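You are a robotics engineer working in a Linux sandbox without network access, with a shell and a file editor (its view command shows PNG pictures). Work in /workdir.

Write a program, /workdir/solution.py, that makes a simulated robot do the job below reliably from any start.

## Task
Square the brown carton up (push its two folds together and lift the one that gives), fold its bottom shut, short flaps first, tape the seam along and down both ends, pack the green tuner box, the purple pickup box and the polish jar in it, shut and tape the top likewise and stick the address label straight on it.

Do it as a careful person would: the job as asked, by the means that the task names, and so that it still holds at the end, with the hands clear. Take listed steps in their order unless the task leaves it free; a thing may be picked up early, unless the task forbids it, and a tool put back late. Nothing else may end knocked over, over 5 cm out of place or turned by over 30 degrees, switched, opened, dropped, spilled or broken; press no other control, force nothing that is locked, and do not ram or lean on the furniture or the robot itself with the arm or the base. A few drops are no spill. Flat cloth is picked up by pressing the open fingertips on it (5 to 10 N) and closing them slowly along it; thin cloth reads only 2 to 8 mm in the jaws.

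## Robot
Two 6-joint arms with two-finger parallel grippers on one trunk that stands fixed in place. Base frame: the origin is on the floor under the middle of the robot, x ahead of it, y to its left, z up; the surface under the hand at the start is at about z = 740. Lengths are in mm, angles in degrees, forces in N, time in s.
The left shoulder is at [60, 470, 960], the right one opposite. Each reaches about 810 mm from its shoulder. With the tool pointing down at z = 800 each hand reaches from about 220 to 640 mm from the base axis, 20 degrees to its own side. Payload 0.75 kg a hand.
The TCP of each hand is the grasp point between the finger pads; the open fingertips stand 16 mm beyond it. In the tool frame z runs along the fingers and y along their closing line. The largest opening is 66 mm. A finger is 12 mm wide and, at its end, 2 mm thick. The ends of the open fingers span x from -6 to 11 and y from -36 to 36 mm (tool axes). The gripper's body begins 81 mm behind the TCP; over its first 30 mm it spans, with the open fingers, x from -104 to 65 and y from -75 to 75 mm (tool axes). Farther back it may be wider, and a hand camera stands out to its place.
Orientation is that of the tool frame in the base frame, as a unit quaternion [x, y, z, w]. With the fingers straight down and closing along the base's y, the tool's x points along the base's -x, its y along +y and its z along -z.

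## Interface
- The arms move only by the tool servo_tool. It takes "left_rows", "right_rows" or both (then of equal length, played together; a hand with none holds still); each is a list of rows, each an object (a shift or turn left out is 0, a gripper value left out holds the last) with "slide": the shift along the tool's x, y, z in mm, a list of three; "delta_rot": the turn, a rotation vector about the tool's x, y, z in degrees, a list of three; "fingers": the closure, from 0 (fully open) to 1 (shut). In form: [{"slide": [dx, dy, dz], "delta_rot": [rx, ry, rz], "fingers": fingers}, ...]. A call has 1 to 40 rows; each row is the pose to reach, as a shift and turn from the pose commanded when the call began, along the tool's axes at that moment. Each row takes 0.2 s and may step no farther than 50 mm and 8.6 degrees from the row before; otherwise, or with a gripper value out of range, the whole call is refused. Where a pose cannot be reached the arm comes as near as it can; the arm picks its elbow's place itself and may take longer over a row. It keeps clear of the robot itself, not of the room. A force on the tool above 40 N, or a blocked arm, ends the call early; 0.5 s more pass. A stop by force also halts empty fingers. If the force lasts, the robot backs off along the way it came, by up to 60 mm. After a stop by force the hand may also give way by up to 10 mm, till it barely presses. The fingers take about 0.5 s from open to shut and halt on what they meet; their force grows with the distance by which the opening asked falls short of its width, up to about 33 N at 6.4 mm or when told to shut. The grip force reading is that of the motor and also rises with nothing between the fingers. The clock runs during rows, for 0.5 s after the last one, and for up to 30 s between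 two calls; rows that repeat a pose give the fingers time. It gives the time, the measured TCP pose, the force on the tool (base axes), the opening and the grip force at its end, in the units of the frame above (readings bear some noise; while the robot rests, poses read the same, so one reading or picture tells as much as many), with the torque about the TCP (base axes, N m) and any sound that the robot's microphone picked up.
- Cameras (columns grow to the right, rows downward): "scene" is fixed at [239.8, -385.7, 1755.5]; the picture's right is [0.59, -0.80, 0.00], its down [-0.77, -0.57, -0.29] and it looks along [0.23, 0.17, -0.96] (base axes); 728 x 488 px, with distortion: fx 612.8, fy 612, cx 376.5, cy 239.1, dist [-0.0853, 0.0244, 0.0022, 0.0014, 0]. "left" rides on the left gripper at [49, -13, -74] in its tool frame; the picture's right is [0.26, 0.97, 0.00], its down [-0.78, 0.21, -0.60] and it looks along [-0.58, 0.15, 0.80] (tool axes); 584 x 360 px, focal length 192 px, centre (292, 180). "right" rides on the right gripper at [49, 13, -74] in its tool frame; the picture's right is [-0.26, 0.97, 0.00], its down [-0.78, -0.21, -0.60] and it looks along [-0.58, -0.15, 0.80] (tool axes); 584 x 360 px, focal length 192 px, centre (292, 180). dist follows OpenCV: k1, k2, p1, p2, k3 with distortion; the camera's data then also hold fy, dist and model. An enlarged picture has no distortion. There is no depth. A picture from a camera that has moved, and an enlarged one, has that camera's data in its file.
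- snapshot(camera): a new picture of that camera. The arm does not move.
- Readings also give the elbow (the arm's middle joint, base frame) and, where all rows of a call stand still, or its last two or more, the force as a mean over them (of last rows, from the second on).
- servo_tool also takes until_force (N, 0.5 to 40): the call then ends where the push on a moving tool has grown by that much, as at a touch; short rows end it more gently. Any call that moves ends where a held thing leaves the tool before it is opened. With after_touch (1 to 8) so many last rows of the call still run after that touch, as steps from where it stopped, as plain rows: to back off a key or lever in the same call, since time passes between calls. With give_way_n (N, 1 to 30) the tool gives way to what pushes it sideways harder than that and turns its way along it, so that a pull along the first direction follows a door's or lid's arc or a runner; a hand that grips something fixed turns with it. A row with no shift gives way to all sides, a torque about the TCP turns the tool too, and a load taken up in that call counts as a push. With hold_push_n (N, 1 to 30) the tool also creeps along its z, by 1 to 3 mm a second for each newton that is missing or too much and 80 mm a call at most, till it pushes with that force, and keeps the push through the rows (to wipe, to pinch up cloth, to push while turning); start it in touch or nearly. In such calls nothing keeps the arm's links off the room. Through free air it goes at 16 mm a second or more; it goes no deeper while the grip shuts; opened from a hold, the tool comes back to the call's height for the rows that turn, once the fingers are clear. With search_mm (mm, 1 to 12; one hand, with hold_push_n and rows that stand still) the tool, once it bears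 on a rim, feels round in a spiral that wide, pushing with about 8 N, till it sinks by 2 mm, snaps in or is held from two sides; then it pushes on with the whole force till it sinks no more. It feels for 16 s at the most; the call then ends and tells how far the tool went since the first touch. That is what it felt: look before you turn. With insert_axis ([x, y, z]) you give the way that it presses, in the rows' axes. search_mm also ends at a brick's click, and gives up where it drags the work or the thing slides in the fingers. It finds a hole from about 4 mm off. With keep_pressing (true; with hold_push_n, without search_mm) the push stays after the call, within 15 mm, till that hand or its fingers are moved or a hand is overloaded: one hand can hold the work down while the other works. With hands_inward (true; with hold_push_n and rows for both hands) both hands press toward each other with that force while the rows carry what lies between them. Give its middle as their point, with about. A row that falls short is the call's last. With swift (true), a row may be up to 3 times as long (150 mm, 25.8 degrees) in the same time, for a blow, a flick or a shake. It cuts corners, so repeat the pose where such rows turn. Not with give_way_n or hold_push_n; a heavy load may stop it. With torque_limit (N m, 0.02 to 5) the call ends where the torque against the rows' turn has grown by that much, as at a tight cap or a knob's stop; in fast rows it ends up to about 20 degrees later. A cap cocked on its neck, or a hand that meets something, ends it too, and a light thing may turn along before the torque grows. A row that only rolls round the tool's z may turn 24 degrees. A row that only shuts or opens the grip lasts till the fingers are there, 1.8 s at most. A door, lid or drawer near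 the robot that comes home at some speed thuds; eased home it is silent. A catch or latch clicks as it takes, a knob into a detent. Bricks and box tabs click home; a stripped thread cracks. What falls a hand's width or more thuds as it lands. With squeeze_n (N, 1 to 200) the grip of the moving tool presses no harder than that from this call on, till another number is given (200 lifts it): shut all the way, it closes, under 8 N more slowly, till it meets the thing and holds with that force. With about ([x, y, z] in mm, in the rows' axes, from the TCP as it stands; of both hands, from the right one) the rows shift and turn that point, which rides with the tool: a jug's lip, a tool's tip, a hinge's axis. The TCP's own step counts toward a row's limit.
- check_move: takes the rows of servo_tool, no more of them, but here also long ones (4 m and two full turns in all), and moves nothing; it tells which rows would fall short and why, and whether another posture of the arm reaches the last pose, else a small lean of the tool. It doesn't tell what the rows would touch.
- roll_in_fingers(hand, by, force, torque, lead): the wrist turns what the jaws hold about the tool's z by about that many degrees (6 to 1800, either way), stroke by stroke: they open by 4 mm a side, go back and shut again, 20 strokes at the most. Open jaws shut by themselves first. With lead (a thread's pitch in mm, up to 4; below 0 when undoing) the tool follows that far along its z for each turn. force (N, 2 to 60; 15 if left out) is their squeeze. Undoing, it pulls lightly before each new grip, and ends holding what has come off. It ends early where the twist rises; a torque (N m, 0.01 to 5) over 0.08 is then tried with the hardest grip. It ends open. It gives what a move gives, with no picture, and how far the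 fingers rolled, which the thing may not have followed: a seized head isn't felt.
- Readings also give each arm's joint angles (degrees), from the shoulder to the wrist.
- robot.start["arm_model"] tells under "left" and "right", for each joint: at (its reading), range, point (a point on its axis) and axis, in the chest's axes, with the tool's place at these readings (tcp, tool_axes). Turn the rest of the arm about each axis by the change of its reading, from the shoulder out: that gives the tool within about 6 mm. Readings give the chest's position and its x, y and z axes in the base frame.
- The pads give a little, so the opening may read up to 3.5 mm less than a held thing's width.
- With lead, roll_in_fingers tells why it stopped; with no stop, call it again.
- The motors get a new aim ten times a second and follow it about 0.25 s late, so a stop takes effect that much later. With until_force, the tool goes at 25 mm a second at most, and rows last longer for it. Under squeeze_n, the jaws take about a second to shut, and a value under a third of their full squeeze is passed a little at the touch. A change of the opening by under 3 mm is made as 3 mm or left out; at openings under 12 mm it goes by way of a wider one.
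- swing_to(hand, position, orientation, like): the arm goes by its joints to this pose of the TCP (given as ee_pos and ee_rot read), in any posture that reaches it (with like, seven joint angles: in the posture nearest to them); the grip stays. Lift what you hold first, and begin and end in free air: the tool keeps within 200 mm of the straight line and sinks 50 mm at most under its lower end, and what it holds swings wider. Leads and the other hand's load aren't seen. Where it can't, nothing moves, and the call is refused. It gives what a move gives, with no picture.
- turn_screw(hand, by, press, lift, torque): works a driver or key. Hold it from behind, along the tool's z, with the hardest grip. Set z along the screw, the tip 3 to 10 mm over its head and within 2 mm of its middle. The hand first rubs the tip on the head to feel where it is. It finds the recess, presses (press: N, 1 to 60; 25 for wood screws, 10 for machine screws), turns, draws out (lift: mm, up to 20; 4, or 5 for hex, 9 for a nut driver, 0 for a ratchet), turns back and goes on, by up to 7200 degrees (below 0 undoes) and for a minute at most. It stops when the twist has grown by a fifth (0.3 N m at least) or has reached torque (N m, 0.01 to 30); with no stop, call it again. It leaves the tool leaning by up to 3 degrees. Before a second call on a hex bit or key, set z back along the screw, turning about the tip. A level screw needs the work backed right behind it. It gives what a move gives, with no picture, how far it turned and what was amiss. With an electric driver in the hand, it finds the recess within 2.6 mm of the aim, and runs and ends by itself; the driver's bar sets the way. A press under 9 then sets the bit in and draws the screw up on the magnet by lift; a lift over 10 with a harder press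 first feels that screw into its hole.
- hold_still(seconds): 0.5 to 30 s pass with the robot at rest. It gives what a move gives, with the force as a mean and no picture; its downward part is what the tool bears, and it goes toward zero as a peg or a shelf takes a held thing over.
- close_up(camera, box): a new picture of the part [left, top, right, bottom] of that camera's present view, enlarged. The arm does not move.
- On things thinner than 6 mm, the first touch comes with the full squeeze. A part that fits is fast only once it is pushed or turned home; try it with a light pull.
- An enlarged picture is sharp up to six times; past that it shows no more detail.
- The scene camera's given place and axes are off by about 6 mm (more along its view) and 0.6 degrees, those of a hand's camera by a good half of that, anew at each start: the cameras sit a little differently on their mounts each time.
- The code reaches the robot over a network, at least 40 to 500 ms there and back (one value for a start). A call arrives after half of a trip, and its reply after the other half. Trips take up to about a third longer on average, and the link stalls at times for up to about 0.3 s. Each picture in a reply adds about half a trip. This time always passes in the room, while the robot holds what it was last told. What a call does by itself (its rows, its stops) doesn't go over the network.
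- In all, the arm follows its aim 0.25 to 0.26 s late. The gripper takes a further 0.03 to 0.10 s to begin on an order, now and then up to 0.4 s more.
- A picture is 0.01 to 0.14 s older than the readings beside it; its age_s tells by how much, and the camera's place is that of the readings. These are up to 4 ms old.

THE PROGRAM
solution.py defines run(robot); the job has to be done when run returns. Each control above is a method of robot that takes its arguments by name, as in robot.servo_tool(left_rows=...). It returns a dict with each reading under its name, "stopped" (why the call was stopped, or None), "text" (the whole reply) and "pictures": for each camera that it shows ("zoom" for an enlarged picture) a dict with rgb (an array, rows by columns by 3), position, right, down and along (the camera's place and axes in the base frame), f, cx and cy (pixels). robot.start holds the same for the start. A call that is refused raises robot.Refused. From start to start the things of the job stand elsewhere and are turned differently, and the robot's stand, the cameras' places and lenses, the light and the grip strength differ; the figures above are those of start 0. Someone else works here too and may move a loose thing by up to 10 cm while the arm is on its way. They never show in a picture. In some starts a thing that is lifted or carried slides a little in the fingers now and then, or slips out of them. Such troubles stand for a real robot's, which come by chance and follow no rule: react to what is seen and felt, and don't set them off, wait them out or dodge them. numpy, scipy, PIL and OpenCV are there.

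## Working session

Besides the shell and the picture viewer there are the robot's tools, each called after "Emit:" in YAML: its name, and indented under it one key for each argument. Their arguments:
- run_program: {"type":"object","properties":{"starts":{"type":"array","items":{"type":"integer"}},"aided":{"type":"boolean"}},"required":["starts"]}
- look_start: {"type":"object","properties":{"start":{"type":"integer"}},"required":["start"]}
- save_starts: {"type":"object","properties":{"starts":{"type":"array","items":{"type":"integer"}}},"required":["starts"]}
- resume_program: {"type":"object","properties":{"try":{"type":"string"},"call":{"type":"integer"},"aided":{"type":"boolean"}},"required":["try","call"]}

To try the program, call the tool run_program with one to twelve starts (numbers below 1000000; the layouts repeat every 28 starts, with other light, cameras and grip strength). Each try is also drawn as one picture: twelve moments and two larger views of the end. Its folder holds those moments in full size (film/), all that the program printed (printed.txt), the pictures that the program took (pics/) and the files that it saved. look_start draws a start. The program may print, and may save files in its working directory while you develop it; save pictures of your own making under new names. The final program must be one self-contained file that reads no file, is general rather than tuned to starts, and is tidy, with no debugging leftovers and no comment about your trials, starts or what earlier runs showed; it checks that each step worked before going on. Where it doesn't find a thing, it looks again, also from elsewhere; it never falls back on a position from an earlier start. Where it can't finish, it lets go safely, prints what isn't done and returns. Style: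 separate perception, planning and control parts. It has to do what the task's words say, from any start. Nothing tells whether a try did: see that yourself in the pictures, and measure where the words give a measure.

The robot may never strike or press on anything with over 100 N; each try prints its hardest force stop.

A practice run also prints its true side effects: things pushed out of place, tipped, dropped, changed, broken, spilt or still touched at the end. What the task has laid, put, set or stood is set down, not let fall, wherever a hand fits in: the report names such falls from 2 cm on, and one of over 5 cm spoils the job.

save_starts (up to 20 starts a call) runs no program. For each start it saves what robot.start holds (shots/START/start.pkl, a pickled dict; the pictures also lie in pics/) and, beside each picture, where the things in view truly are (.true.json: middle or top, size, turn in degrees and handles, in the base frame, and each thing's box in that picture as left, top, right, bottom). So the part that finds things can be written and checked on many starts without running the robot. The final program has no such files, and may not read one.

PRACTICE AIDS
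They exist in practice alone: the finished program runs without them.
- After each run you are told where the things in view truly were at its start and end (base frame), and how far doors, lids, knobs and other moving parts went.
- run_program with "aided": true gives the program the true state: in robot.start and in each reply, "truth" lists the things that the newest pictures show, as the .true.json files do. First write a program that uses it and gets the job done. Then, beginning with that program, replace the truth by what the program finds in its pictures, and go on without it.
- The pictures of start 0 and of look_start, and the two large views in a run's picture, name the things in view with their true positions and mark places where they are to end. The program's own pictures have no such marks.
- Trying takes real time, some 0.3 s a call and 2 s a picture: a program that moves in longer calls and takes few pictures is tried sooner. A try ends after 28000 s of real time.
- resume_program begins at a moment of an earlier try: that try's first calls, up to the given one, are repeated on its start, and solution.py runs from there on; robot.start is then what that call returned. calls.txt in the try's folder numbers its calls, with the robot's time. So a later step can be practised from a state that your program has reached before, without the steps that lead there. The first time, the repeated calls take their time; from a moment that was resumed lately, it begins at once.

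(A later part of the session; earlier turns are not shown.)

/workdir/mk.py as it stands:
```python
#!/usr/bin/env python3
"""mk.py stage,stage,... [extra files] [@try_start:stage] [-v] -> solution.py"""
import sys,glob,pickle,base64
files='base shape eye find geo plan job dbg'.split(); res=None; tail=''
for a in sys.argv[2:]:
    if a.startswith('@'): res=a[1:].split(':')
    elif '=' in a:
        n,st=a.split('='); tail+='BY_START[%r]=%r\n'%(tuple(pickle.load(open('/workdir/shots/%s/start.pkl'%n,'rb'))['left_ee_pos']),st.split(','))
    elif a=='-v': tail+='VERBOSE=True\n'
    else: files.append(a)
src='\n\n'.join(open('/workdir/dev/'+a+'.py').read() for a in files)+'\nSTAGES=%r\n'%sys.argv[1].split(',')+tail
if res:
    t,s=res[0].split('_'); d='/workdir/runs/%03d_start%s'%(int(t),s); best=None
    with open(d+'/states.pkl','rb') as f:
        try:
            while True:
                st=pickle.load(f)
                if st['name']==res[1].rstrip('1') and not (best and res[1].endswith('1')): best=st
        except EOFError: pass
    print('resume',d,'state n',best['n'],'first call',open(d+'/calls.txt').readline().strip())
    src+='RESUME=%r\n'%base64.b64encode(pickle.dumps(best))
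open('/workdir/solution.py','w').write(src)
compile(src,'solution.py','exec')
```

```bash
cd /workdir; sed -n '/^def fit_carton/,/^def fit_gun/p' dev/find.py; sed -n '/^def fit(/,/^def /p' dev/eye.py | head -50; grep -h -B3 "^\[pin_right" runs/086*/log.txt | grep follow | cut -c1-90
```

```text
def fit_carton(views, guess, flaps=3.0):
    """The carton that best matches the views, near a guess whose flaps' angles are known that well; and how well it does."""
    lying = guess.z == Carton.LYING
    model = Model(guess.parts, guess.values, [25, 25, 10, 15 if lying else 4 if guess.z == Carton.BOTTOM_UP else 1, *np.broadcast_to(flaps, 4)], views)
    fit([model], (20, 14, 9, 6, 4, 3, 3))
    return Carton(model.values, guess.z), model.agreement if model.seen > 40 else 0.0


def fit_gun(views, hand, grasp):
def fit(models, reaches=(24, 16, 10, 6, 4, 3, 3), optics=None):
    """Moves the models, and the cameras of the optics if given, till the outlines lie on the colours' edges."""
    cameras = list(ERRORS) if optics else []
    blocks = [m.values for m in models] + [optics.error[c] for c in cameras]
    starts = np.cumsum([0] + [len(b) for b in blocks])
    spread = np.concatenate([m.spread for m in models] + [ERRORS[c] for c in cameras])
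    expected = np.concatenate([m.expected for m in models] + [0 * ERRORS[c] for c in cameras])
    for reach in reaches:
        J, r = [np.zeros((0, len(spread)))], [np.zeros(0)]
        for i, model in enumerate(models):
            for camera, shift, change in model.measure(reach, bool(optics)):
                columns = [i] + ([len(models) + cameras.index(camera)] if optics else [])
                J.append(np.zeros((len(shift), len(spread))))
                J[-1][:, np.concatenate([np.arange(starts[k], starts[k + 1]) for k in columns])] = change
                r.append(shift)
        J, r, step = np.vstack(J), np.concatenate(r), np.zeros(len(spread))
        for scale in (reach, reach / 2, reach / 4, reach / 4):
            w = 1 / (1 + ((r - J @ step) / scale) ** 2) ** 2 / (0.8 * reach) ** 2
            step = np.linalg.solve(J.T @ (J * w[:, None]) + np.diag(spread ** -2.0),
                                   J.T @ (w * r) + (expected - np.concatenate(blocks)) / spread ** 2)
        for block, first in zip(blocks, starts):
            block += step[first:first + len(block)]
   follow #192 0.53 395,-194,30,87,100,1,51,-1 err 3,-7,2,-1
   follow #198 0.91 388,-181,28,89,100,1,100,-1 err -5,-1,-2,1
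   follow #441 0.92 442,-203,29,93,100,1,50,0 err 2,-4,-1,5
   follow #446 0.95 443,-204,29,93,100,1,100,0 err 3,-4,-1,5
   follow #196 0.83 380,-179,28,88,100,-1,49,0 err -4,1,0,1
   follow #201 0.89 382,-178,28,89,100,-1,100,0 err -3,1,0,1
   follow #192 0.49 393,-212,30,86,100,1,50,0 err -8,1,-3,-2
   follow #197 0.96 398,-205,36,88,100,1,100,0 err -1,0,0,0
   follow #189 0.57 394,-193,29,87,100,-1,50,1 err 3,-3,-1,-1
   follow #194 0.79 394,-184,31,88,100,-1,100,1 err 1,1,0,0
   follow #194 0.80 388,-175,31,88,100,-1,50,-1 err -3,8,1,1
   follow #200 0.88 389,-174,31,88,100,-1,100,-1 err -3,8,1,0
   follow #450 0.85 438,-201,30,90,100,1,50,0 err -1,10,1,0
   follow #455 0.95 439,-199,30,90,100,1,100,0 err 0,11,1,-1
   follow #192 0.52 396,-194,31,87,100,-2,49,0 err 10,0,-1,-1
   follow #197 0.95 392,-190,32,88,100,-2,100,0 err 7,2,1,0
   follow #221 0.39 414,-212,30,88,100,1,49,0 err 9,-6,1,1
   follow #226 0.77 414,-201,33,88,100,1,100,0 err 3,3,1,1
   follow #470 0.83 441,-203,30,93,100,4,50,0 err 7,-1,1,5
   follow #475 0.88 441,-202,30,93,100,4,100,0 err 8,0,1,5
```

```bash
cd /workdir; ls; ls dev; wc dev/*.py; cat all.sh
```

```text
__pycache__
all.sh
dev
dev_ctx16
dev_ctx17a
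dev_ctx9
dry.py
final.py
lg.sh
mk.py
mk.sh
names.py
pics
runs
shots
sim.sh
solution.py
start0
tmp
base.py
base_old.py
bird.py
camerr.py
dbg.py
dry_more.py
e1.py
e2.py
e3.py
e4.py
e5.py
e6.py
e7.py
e8.py
ed.py
eye.py
find.py
fitcam.py
fitcam2.py
fitj.py
fitj2.py
geo.py
gun0.py
gungeo.py
job.py
lay.py
main.py
mont.py
mv.py
plan.py
plat.py
shape.py
sq.py
t1.py
t2.py
t3.py
t4.py
t5.py
t6.py
t7.py
t8.py
t9.py
viewcal.py
x.py
x2.py
   378   1922  14191 dev/base.py
   253   1157   8617 dev/base_old.py
    26     71   1550 dev/bird.py
    27     88   1311 dev/camerr.py
   168    696  10106 dev/dbg.py
    15     30    621 dev/dry_more.py
    18     33    853 dev/e1.py
     6      9    241 dev/e2.py
    11     29    600 dev/e3.py
    12     31    632 dev/e4.py
    35    101   2038 dev/e5.py
    18     62   1963 dev/e6.py
    23     59   1421 dev/e7.py
    16     62   1285 dev/e8.py
     6     27    385 dev/ed.py
   210   1440  11789 dev/eye.py
   208   1444  10823 dev/find.py
    48    150   3009 dev/fitcam.py
    27    117   1831 dev/fitcam2.py
    32     93   1680 dev/fitj.py
    30    100   1604 dev/fitj2.py
    86    555   3881 dev/geo.py
    20     96   1573 dev/gun0.py
    23     44   1351 dev/gungeo.py
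   843   5204  45984 dev/job.py
    16     76    976 dev/lay.py
    19    105    983 dev/main.py
    19     86   1137 dev/mont.py
    11     22    544 dev/mv.py
   547   4174  27498 dev/plan.py
    10     30    617 dev/plat.py
   185   1026   7201 dev/shape.py
   104    382   6698 dev/sq.py
    49    181   2907 dev/t1.py
    30    121   1771 dev/t2.py
    26     94   1590 dev/t3.py
    13     58   1028 dev/t4.py
    21     84   1245 dev/t5.py
    20     88   1178 dev/t6.py
    13     39    659 dev/t7.py
    22     49   1202 dev/t8.py
    39    125   2177 dev/t9.py
    13     40    719 dev/viewcal.py
     9     17    229 dev/x.py
     7     14    316 dev/x2.py
  3712  20431 190014 total
#!/bin/bash
./mk.py survey,clear_table,square_up,stand_up,close_flaps,tape,turn_over,pack,close_flaps,tape,label "$@"; ./names.py | grep -E "UNDEF|unknown attrs: \{"
```

```bash
cd /workdir; sed -n 1,420p dev/job.py
```

```text
OVERVIEWS = {'left': [((440, 150), -30, 65, 480), ((430, -230), -75, 48, 600), ((430, -230), -50, 45, 520, -50),
                      ((430, -230), -100, 42, 570, 40), ((430, -230), -75, 45, 520, 150), ((430, -120), -50, 65, 480, -110)],
             'right': [((430, -230), 20, 60, 520), ((430, -230), 75, 45, 520), ((430, -230), -15, 48, 480, -20),
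                       ((430, -230), 40, 75, 470, -60), ((430, -230), 50, 52, 470, 140), ((440, -560), -10, 65, 480)]}
REGIONS = {'flat carton': ((430, -140), (200, 220)), 'tape gun': ((480, -570), (220, 260)), 'label feeder': ((570, 110), (220, 230)),
           'leaflet': ((690, -170), (150, 220))}
TRIES = 5
SQUEEZE = 13.0
STORE = ((10, -82), (10, 0), (10, 82))


class Job:
    """The steps of the job, and what is known between them."""

    def __init__(self, robot):
        self.rig = Rig(robot)
        self.sight = Sight(self.rig)
        self.things = dict(things_of_the_job(), carton=Carton())
        self.fixed = [Block(pose((600, 0, 780)), (900, 2400, 100)), Block(pose((760, -150, 880)), (400, 700, 280))]
        self.held, self.taken, self.lost = dict.fromkeys(HANDS), dict.fromkeys(HANDS), None
        self.busy, self.views, self.flaws, self.on_gun = [], [], [], GUN_GRASP

    @property
    def carton(self):
        return self.things['carton']

    def blocks(self, *without):
        return self.fixed + [b for name, t in self.things.items() if t.values is not None and name not in without for b in t.blocks]

    def travel(self, hand, T, fingers=None, then=(), without=()):
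        """Takes a hand round the obstacles to a pose from which it can go on through the poses in then."""
        rig, other = self.rig, HANDS[hand == 'left']
        path = [T] + route(T, then, 60, 15)
        flip = int(min(ease(hand, path, 1), 12) > min(ease(hand, path, 0), 12) + 2)
        qs = postures(hand, T) or postures(hand, shifted(T, 60 * direction(bearing(hand, T[:3, 3]) + 180))) or [rig.arm[hand].want] * 2
        q, arm = nearest(hand, T, qs[flip]), rig.arm[hand]
        blocks = self.blocks(*without) + arm_blocks(other, rig.arm[other].q)
        for attempt in range(3):
            way = way_round(hand, arm.want, q, blocks, self.held[hand], attempt)
            stop = rig.drive({hand: way}, None if fingers is None else {hand: fingers}, push={hand: np.zeros(3)})['stopped']
            if not stop and not (arm.in_step and np.linalg.norm(arm.lag) < 14):
                rig.swing(hand, q)
            if np.abs(arm.q - q).max() < 12:
                return
            arm.stay()
            if stop and 'left the tool' in stop:
                self.lost = arm.at[:3, 3]
            else:
                rig.move(hand, shifted(arm.goal, 40 * Z))
        raise Trouble('the %s arm does not get through' % hand)

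    def holds(self, hand, width):
        return max(width - 6, 0.8) < self.rig.arm[hand].width < width + 4

    def carry(self, hand, thing, width, T, then):
        """Takes a held thing to a pose and tells whether it got there; else finds where it has fallen."""
        self.lost = self.rig.at(hand)[:3, 3]
        self.travel(hand, T, then=then, without=[thing.name])
        if self.holds(hand, width):
            return True
        self.release(hand, 0)
        thing.z = SHELF if PLATFORM.distance(vec(*self.lost[:2], SHELF)) < 1 else TABLE
        self.look_for(hand, thing, self.lost[:2], 160)
        return False

    def look_at(self, hand, point, distance=330.0, turn=0.0):
        """A picture of a point, from as steeply above as the arm can."""
        blocks = self.blocks()
        options = [(looking(hand, point, bearing(hand, point) + turn + t, down, d), abs(down - 62) / 60 + abs(t) / 90 + (d - distance) / 400)
                   for t in (0, -20, 20) for down in (75, 62, 50, 40) for d in distance + vec(0, 70, 150, 250)]
        T, _ = best(options, lambda o: o[1] + strain(hand, o[:1]) + shortfall(clearance(o[:1], blocks), 40, 30), 'look')
        self.travel(hand, T)
        return self.sight.view(hand)

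    def look_for(self, hand, thing, middle, reach):
        """Looks for a thing from several sides."""
        views = []
        for turn, distance in ((0, 380), (35, 420), (-35, 420), (0, 520)):
            views += [self.look_at(hand, (*middle, thing.z), distance, turn)]
            if locate(views[-1:], thing, middle, reach) or locate(views + [self.sight.view('scene')], thing, middle, reach):
                return
        raise Trouble('the %s is not to be seen' % thing.name)

    def survey(self):
        """Finds the things, and with them how far the arms' readings are off."""
        views, carton = [], self.things['flat carton']
        for i in range(len(OVERVIEWS['left'])):
            for hand in HANDS:
                point, *way = OVERVIEWS[hand][i]
                self.travel(hand, looking(hand, (*point, TABLE), *way), fingers=float(i not in (0, 5)))
            views += [self.sight.view(camera) for camera in HANDS + ('scene',) * (i in (0, 5))]
        open_views = views[:2] + views[-3:-1]
        carton.values, _ = search(views, carton, *REGIONS[carton.name])
        if self.sight.calibrate([carton], views, open_views, (40, 30, 24, 16, 10, 6, 4)) < 0.6:
            raise Trouble('the flat carton is not to be seen')
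        regions = {name: REGIONS.get(name, ((410, 130), (220, 260))) for name in ('tape gun', 'label feeder', *ITEMS)}
        found = [self.things[name] for name, region in regions.items() if locate(views, self.things[name], *region)]
        self.sight.calibrate([carton] + found, views, open_views, (6, 4, 3, 3))
        for name, region in regions.items():
            if self.things[name].values is None:
                self.look_for('right' if name == 'tape gun' else 'left', self.things[name], *region)
        locate_leaflet(views, self.things['leaflet'], *REGIONS['leaflet'])
        self.fixed = []
        self.things['carton'], carton.values = lying(carton.frame, 2.0), None

    def pick(self, hand, thing, options):
        """Takes up a thing that is to be packed, by one of the options, which begin with a grasp and its cost; gives that option."""
        rig = self.rig
        for _ in range(6):
            blocks = self.blocks(thing.name)
            before = thing.frame
            option = best(options, lambda g: pick_cost(hand, before @ g[0], blocks) + g[1], 'reach the ' + thing.name, 8)
            grasp = option[0]
            self.travel(hand, above(before @ grasp), 0, [before @ grasp])
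            if not locate([self.sight.view(hand)], thing, thing.values[:2], 25):
                self.look_for(hand, thing, thing.values[:2], 150)
                continue
            if len(thing.turns) > 1:
                thing.values[2] = heading(before[:, 0]) + wrapped(thing.values[2] - heading(before[:, 0]), 180)
            if gap(before, thing.frame)[0] > 20 or gap(before, thing.frame)[1] > 15:
                continue
            T = thing.frame @ grasp
            rig.move(hand, above(T, 45), mm=20)
            rig.move(hand, T, mm=12)
            if not rig.reply['stopped'] and rig.arm[hand].lag[2] > -8:
                rig.grip(hand, 1)
                self.held[hand], self.taken[hand] = apply(inv(grasp), item_points(thing.name)), T
                rig.move(hand, *way_up(hand, T, self.held[hand], blocks), mm=15)
                if self.holds(hand, ITEMS[thing.name][1]):
                    return option
                rig.move(hand, T, mm=15)
                self.release(hand, 0)
            rig.move(hand, above(T))
        raise Trouble('the %s could not be taken up' % thing.name)

    def release(self, hand, closure):
        arm = self.rig.arm[hand]
        arm.load, arm.point, self.held[hand], self.taken[hand] = [], vec(0, 0, 16), None, None
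        self.rig.grip(hand, closure)
        arm.bias[:] = 0

    def put(self, hand, T, closure=0.0):
        """Sets the held thing down from above, lets go and lifts the hand."""
        rig, start = self.rig, self.rig.goal(hand)
        rig.trim(hand)
        rig.move(hand, shifted(T, 12 * Z), mm=20)
        rig.move(hand, shifted(T, -2 * Z), mm=5)
        self.release(hand, closure)
        rig.move(hand, shifted(T, max(start[2, 3] - T[2, 3], 60) * Z), mm=15)

    def store(self, thing, spot):
        """Sets a thing on the robot's platform, where both hands reach it."""
        for _ in range(TRIES):
            grasp, _ = self.pick('left', thing, grasps_of(thing.name))
            upright = pose(grasp[:3, 3], jaws_level(grasp[:3, :3]))
            turns = [t - heading(grasp[:3, 1]) for t in (90, 270)]
            turn = best(turns, lambda t: pick_cost('left', place(*spot, t, SHELF) @ upright, [POST]), 'reach the platform')
            T = place(*spot, turn, SHELF) @ upright
            if self.carry('left', thing, ITEMS[thing.name][1], shifted(T, 60 * Z), [T]):
                self.put('left', T)
                thing.values, thing.z = vec(*spot, turn), SHELF
                return
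        raise Trouble('the %s keeps slipping' % thing.name)

    def clear_table(self):
        """Makes room for the carton: the things that are to be packed wait on the platform."""
        waiting = list(ITEMS)
        for spot in STORE:
            room = {name: min(pick_cost('left', self.things[name].frame @ g, self.blocks(name)) + cost for g, cost in grasps_of(name))
                    for name in waiting}
            waiting.sort(key=room.get)
            self.store(self.things[waiting.pop(0)], spot)

    def face(self, hand, azimuth, down):
        """Takes a hand to where its camera sees the carton, as nearly along this way as there is room."""
        middle, blocks = self.carton.frame[:3, 3], self.blocks()
        options = [(looking(hand, middle, azimuth + a, down + b, 500 + c), abs(a) / 50 + abs(b) / 30 + abs(c) / 200)
                   for a in (-30, -15, 0, 15, 30) for b in (-10, 0, 10) for c in (-120, -60, 0, 60)]
        T, _ = best(options, lambda o: o[1] + strain(hand, o[:1]) + shortfall(clearance(o[:1], blocks), 60, 30), 'watch the carton')
        self.travel(hand, T)

    def watch(self, *hands):
        """Takes hands out of the way, to where they see the carton from their own side."""
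        for hand in hands:
            self.face(hand, -80 * SIDE[hand], 42)

    def see_carton(self, flaps=3.0, others=()):
        """Finds the carton anew, and tells whether it is where it was thought to be; others are what else it may be like."""
        before, free = self.carton, [h for h in HANDS if h not in self.busy]
        for attempt in range(3):
            if attempt == 1:
                self.watch(*free)
            views = [self.look_at(h, before.frame[:3, 3], 450) if attempt == 2 and h in free else self.sight.view(h) for h in HANDS]
            views += [self.sight.view('scene')]
            carton, agreement = fit_carton(views, before, flaps)
            if agreement < 0.7:
                guess = max((search_carton(views, c, 144, 35) for c in (before, *others)), key=lambda c: brown_area(views, c))
                carton, agreement = max([(carton, agreement), fit_carton(views, guess, flaps)], key=lambda pair: pair[1])
            if agreement > 0.55:
                self.things['carton'], self.views = carton, views
                shift, turn = gap(carton.frame, before.frame)
                return attempt == 0 and shift < 20 and turn < 10
        raise Trouble('the carton is not to be seen')

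    def follow_carton(self, *hiding):
        """Sees how far the carton has given way to the hands, which stay on it."""
        views = [self.sight.view(camera) for camera in HANDS + ('scene',)]
        for view in views:
            view.hide(hiding)
        carton, agreement = fit_carton(views, self.carton, 8.0 if self.carton.values[4:].min() < 80 else 2.0)
        if agreement > 0.6:
            self.carton.values[:4] = carton.values[:4]

    def slide(self, F, point):
        """Presses on a point of the carton and slides it to a place; tells whether it is seen there."""
        rig, here = self.rig, self.carton.base
        grasps = [pose(np.add(point, 16 * Z), level(a, 90)) for a in range(0, 360, 30)]
        grasp = best(grasps, lambda g: strain('right', [above(here @ g), here @ g, F @ g]), 'slide the carton')
        self.watch('left')
        self.travel('right', above(here @ grasp), 0, [here @ grasp])
        if self.see_carton():
            rig.move('right', shifted(here @ grasp, 10 * Z), mm=20)
            rig.touch('right', -Z, 24, 3)
            height = rig.goal('right')[2, 3] - (here @ grasp)[2, 3]
            press = -(3 if self.carton.z == Carton.LYING else 8) * Z
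            rig.move('right', shifted(here @ grasp, height * Z), push=press)
            rig.move('right', shifted(F @ grasp, height * Z), mm=8, deg=2)
            rig.move('right', shifted(F @ grasp, height * Z), push=press + 2.5 * unit((F - here)[:3, 3] + 1e-6))
            rig.move('right', shifted(F @ grasp, 20 * Z), above(F @ grasp), push=0 * Z)
            self.carton.values[:3] = (*F[:2, 3], heading(F[:, 0]))
            self.watch('right')
            return self.see_carton()
        return False

    def slide_flat(self):
        """Takes the flat carton to where there is room to open it; tells whether it is there."""
        here = self.carton.base
        F = plan_flat(here, self.blocks('carton'))
        return F is here or self.slide(F, (0, -WIDTH / 2, 10))

    def slide_back(self):
        """Takes the shut carton back to where both hands can work on it, if it has strayed."""
        for _ in range(3):
            F = place(*plan_work(self.carton.z, self.blocks('carton'), self.carton.values[:2]))
            shift, turn = gap(self.carton.base, F)
            if shift < 28 and turn < 12:
                return
            self.slide(F, (0, 0, self.carton.seam[2, 3] + SURFACE - TABLE))

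    def lift_fold(self, force):
        """Pushes the lying carton's folds together, lifts the right one, and bends the corners past square so that they stay."""
        rig, corner = self.rig, self.carton.values[3]
        corner = corner if corner > 7 else 2.0
        ways = squarings(self.carton.base, self.blocks('carton'))
        way, slide = best(ways, ways.get, 'square the carton', 12)
        stop = stop_pose(self.carton.base, *way)
        self.travel('left', shifted(stop, 60 * Z), 1, [stop])
        self.travel('right', notch_pose(self.carton.base, corner, -24, 70), 0)
        if not self.see_carton():
            return
        F, rise = self.carton.base, 0.0
        rig.both(shifted(stop_pose(F, *way), 12 * Z), notch_pose(F, corner, -24, 6), mm=15)
        if not rig.touch('left', -Z, 30, 6):
            raise Trouble('the left hand does not find the table')
        if corner < 7:
            rig.touch('right', -Z, 30, 2.5, 2)
            rise = np.clip(rig.at('right')[2, 3] - notch_pose(F, corner)[2, 3] + 8, -6, 6)
        rig.move('right', notch_pose(F, corner, -24, rise))
        rig.move('right', notch_pose(F, corner, -8, rise), mm=6)
        if rig.touch('right', F[:3, 1], 56, 4):
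            F = F @ pose((0, (rig.at('right') - notch_pose(F, corner))[:3, 3] @ F[:3, 1], 0))

            def lift(*angles):
                return [notch_pose(F, a, np.interp(a, (4, 8, 11, 20, 90), (8, 17, 17, 8, 4)), rise + np.interp(a, (60, 90), (0, -3)))
                        for a in np.arange(*angles)]

            squeeze = np.outer(np.interp(np.arange(30), (0, 5, 12, 29), (0, force, force, 0)), F[:3, 1])
            rig.play({'right': lift(corner + 1, corner + 30.5, 1.0), 'left': [rig.goal('left')]}, push={'right': squeeze, 'left': -squeeze})
            if rig.arm['right'].lag @ F[:3, 1] > 13.5 and corner < 7:
                rig.play({'right': lift(corner + 30, corner, -2.0)})
            elif not rig.play({'right': lift(min(corner + 32, 90), 91, 2.0)})['stopped']:
                self.bend_corners(F, slide, rise - 3)
        rig.move('right', shifted(rig.goal('right'), 70 * Z - 20 * F[:3, 1]), mm=15)
        rig.move('left', shifted(rig.goal('left'), 30 * Z + 10 * F[:3, 1]))

    def bend_corners(self, F, slide, rise):
        """Goes on from the lifted fold, past square and back."""
        rig = self.rig
        rig.move('left', shifted(rig.at('left'), 3 * Z))
        if slide:
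            rig.both(*(shifted(rig.goal(h), -slide * F[:3, 1]) for h in HANDS), mm=8)
            F = F @ pose((0, -slide, 0))
        rig.play({'right': [notch_pose(F, a, 4, rise) for a in (91, 92, 92)]}, push={'right': -8 * Z})
        rig.move('left', shifted(rig.goal('left'), 12 * F[:3, 1] + 20 * Z), mm=15)
        self.things['carton'] = lying(F, 90.0)
        self.watch('left')
        rig.play({'right': [notch_pose(F, a, 4, rise) for a in np.linspace(93, OVERBENT, 16)]}, push={'right': 0 * Z})
        rig.play({'right': [notch_pose(F, a, 4, rise + 5) for a in np.linspace(OVERBENT, 84, 14)]})

    def square_up(self):
        for attempt in range(TRIES + 2):
            if self.carton.values[3] < 12 and not self.slide_flat():
                continue
            self.lift_fold(min(3 + 3 * attempt, 12))
            self.watch('right', 'left')
            self.see_carton(others=[lying(self.carton.base, a) for a in (2, 25, 50, 70, 90)])
            if self.carton.values[3] > 62:
                return
        raise Trouble('the carton would not open')

    def stand_up(self):
        """Takes the squared carton by a short flap and stands it up, its bottom on top."""
        rig = self.rig
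        for _ in range(TRIES):
            hand, (spot, grasp) = 'right', plan_tipping(self.carton.base, self.blocks('carton'))
            W = place(*spot)
            path = tipping_path(self.carton.base, W, grasp)
            self.travel(hand, shifted(path[0], 90 * Z), 0.3, path)
            if not self.see_carton():
                continue
            F, corner = self.carton.base, self.carton.values[3]
            lean = -(grasp[1] + 88.5) / np.tan(np.radians(corner)) * F[:3, 1]
            rig.move(hand, *(shifted(tipping_pose(F, W, 0, grasp, back), lean) for back in (42, 0)), mm=12)
            rig.grip(hand, 1)
            if self.holds(hand, CARD):
                rig.move(hand, tipping_pose(F, W, 0, grasp), mm=6)
                rig.play({hand: [tipping_pose(F, W, a, grasp) for a in np.arange(2.5, 91, 2.5)]})
                self.things['carton'] = Carton((*spot[:2], spot[2] + 6, 82, 0, 0, 0, 0), Carton.BOTTOM_UP)
            rig.grip(hand, 0.3)
            rig.move(hand, *(path[:1] if self.carton.z == Carton.LYING else path[-2:]), mm=12)
            self.watch(hand)
            self.see_carton(others=[lying(blend(F, W, k), 80) for k in (0, 1)])
            if self.carton.z == Carton.BOTTOM_UP:
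                return
        raise Trouble('the carton could not be stood up')

    def take_flap(self, hand, side, plan, start=FROM_ABOVE):
        """A hand comes from start and pinches an upright flap; plan gives the grasp and poses that are to follow. Gives the grasp."""
        rig = self.rig

        def on_it(away):
            H, angle = self.carton.hinge(side), self.carton.values[4 + SIDES.index(side)]
            return shifted(flap_pose(H, grasp, angle, angle), H[:3, :3] @ rot(X, -angle) @ (away * start))

        for _ in range(TRIES):
            grasp, then = plan()
            self.travel(hand, on_it(1), 0.3, then)
            if not self.see_carton():
                continue
            rig.move(hand, on_it(0.7), on_it(0), mm=12)
            rig.grip(hand, 1)
            if self.holds(hand, CARD):
                self.busy.append(hand)
                return grasp
            rig.grip(hand, 0.3)
            rig.move(hand, on_it(1))
        raise Trouble('the %s flap could not be taken' % side)

    def leave_flap(self, hand, way=FROM_ABOVE):
        self.rig.grip(hand, 0.3, push={hand: 0 * Z})
        self.rig.move(hand, shifted(self.rig.goal(hand), way))
        self.busy.remove(hand)

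    def take_right(self, spot, blocks=()):
        """The right hand takes the right flap and slides the carton by it to a spot, where it can fold it; gives the grasp."""
        there = standing(spot, self.carton.z)

        def moved():
            carton = Carton((*spot, *self.carton.values[3:]), self.carton.z)
            carton.values[:2] += 0.7 * (there.hinge('back') - carton.hinge('back'))[:2, 3]
            return carton

        def plan():
            grasp = best(SHORT_GRASPS, lambda g: short_fold_cost(there, g, self.blocks('carton') + list(blocks))
                         + strain('right', [flap_pose(c.hinge('right'), g, 0, 0, height=z) for c, z in ((self.carton, 135), (moved(), 62))]),
                         'fold the right flap', 8)
            return grasp, [flap_pose(c.hinge('right'), grasp, a, a) for c, a in ((moved(), 0), (there, 48))]

        self.watch('left')
        grasp = self.take_flap('right', 'right', plan)
        self.rig.move('right', *(flap_pose(c.hinge('right'), grasp, 0, 0) for c in (self.carton, moved())), mm=6, deg=2)
        self.things['carton'] = moved()
        return grasp

    def spread(self, hand, side, grasp):
        """Bends a pinched long flap outward."""
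        self.turn_flap(hand, self.carton.hinge(side), grasp, SPREADING)
        self.carton.values[4 + SIDES.index(side)] = 0

    def take_front(self):
        def plan():
            grasp = plan_front_pinch(self.carton, self.blocks('carton'))
            return grasp, [flap_pose(self.carton.hinge('front'), grasp, *row) for row in SPREADING[::2]]

        return self.take_flap('right', 'front', plan)

    def pull_square(self, there, grasp, right):
        """The left hand takes the back flap and, against the right one, pulls the corners square."""
        path = back_flap_path(there, grasp)
        self.take_flap('left', 'back', lambda: (grasp, path))
        pull = 3 * there.frame[:3, 0] * (there.z == Carton.BOTTOM_UP)
        self.rig.both(path[0], flap_pose(there.hinge('right'), right, 0, 0), mm=5, deg=2, push={'left': pull, 'right': -pull}, loose=True)
        self.carton.values[:4] = there.values[:4]

    def move_to_work(self):
        for _ in range(TRIES):
            spot = plan_work(self.carton.z, self.blocks('carton'), self.carton.values[:2])
            shift, turn = gap(self.carton.base, place(*spot))
            if shift < 10 and turn < 4:
                return
            self.take_right(spot)
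            self.leave_flap('right')
            if self.see_carton():
                return

    def turn_flap(self, hand, H, grasp, rows, **options):
        """Takes a hand on a flap through rows of flap angle, hand's turn, opening and height; with no opening it pinches."""
        return self.rig.play({hand: [flap_pose(H, grasp, *row) for row in rows]},
                             {hand: [1.0 if row[2] <= CARD else 1 - row[2] / 66 for row in rows]}, loose=True, **options)
```

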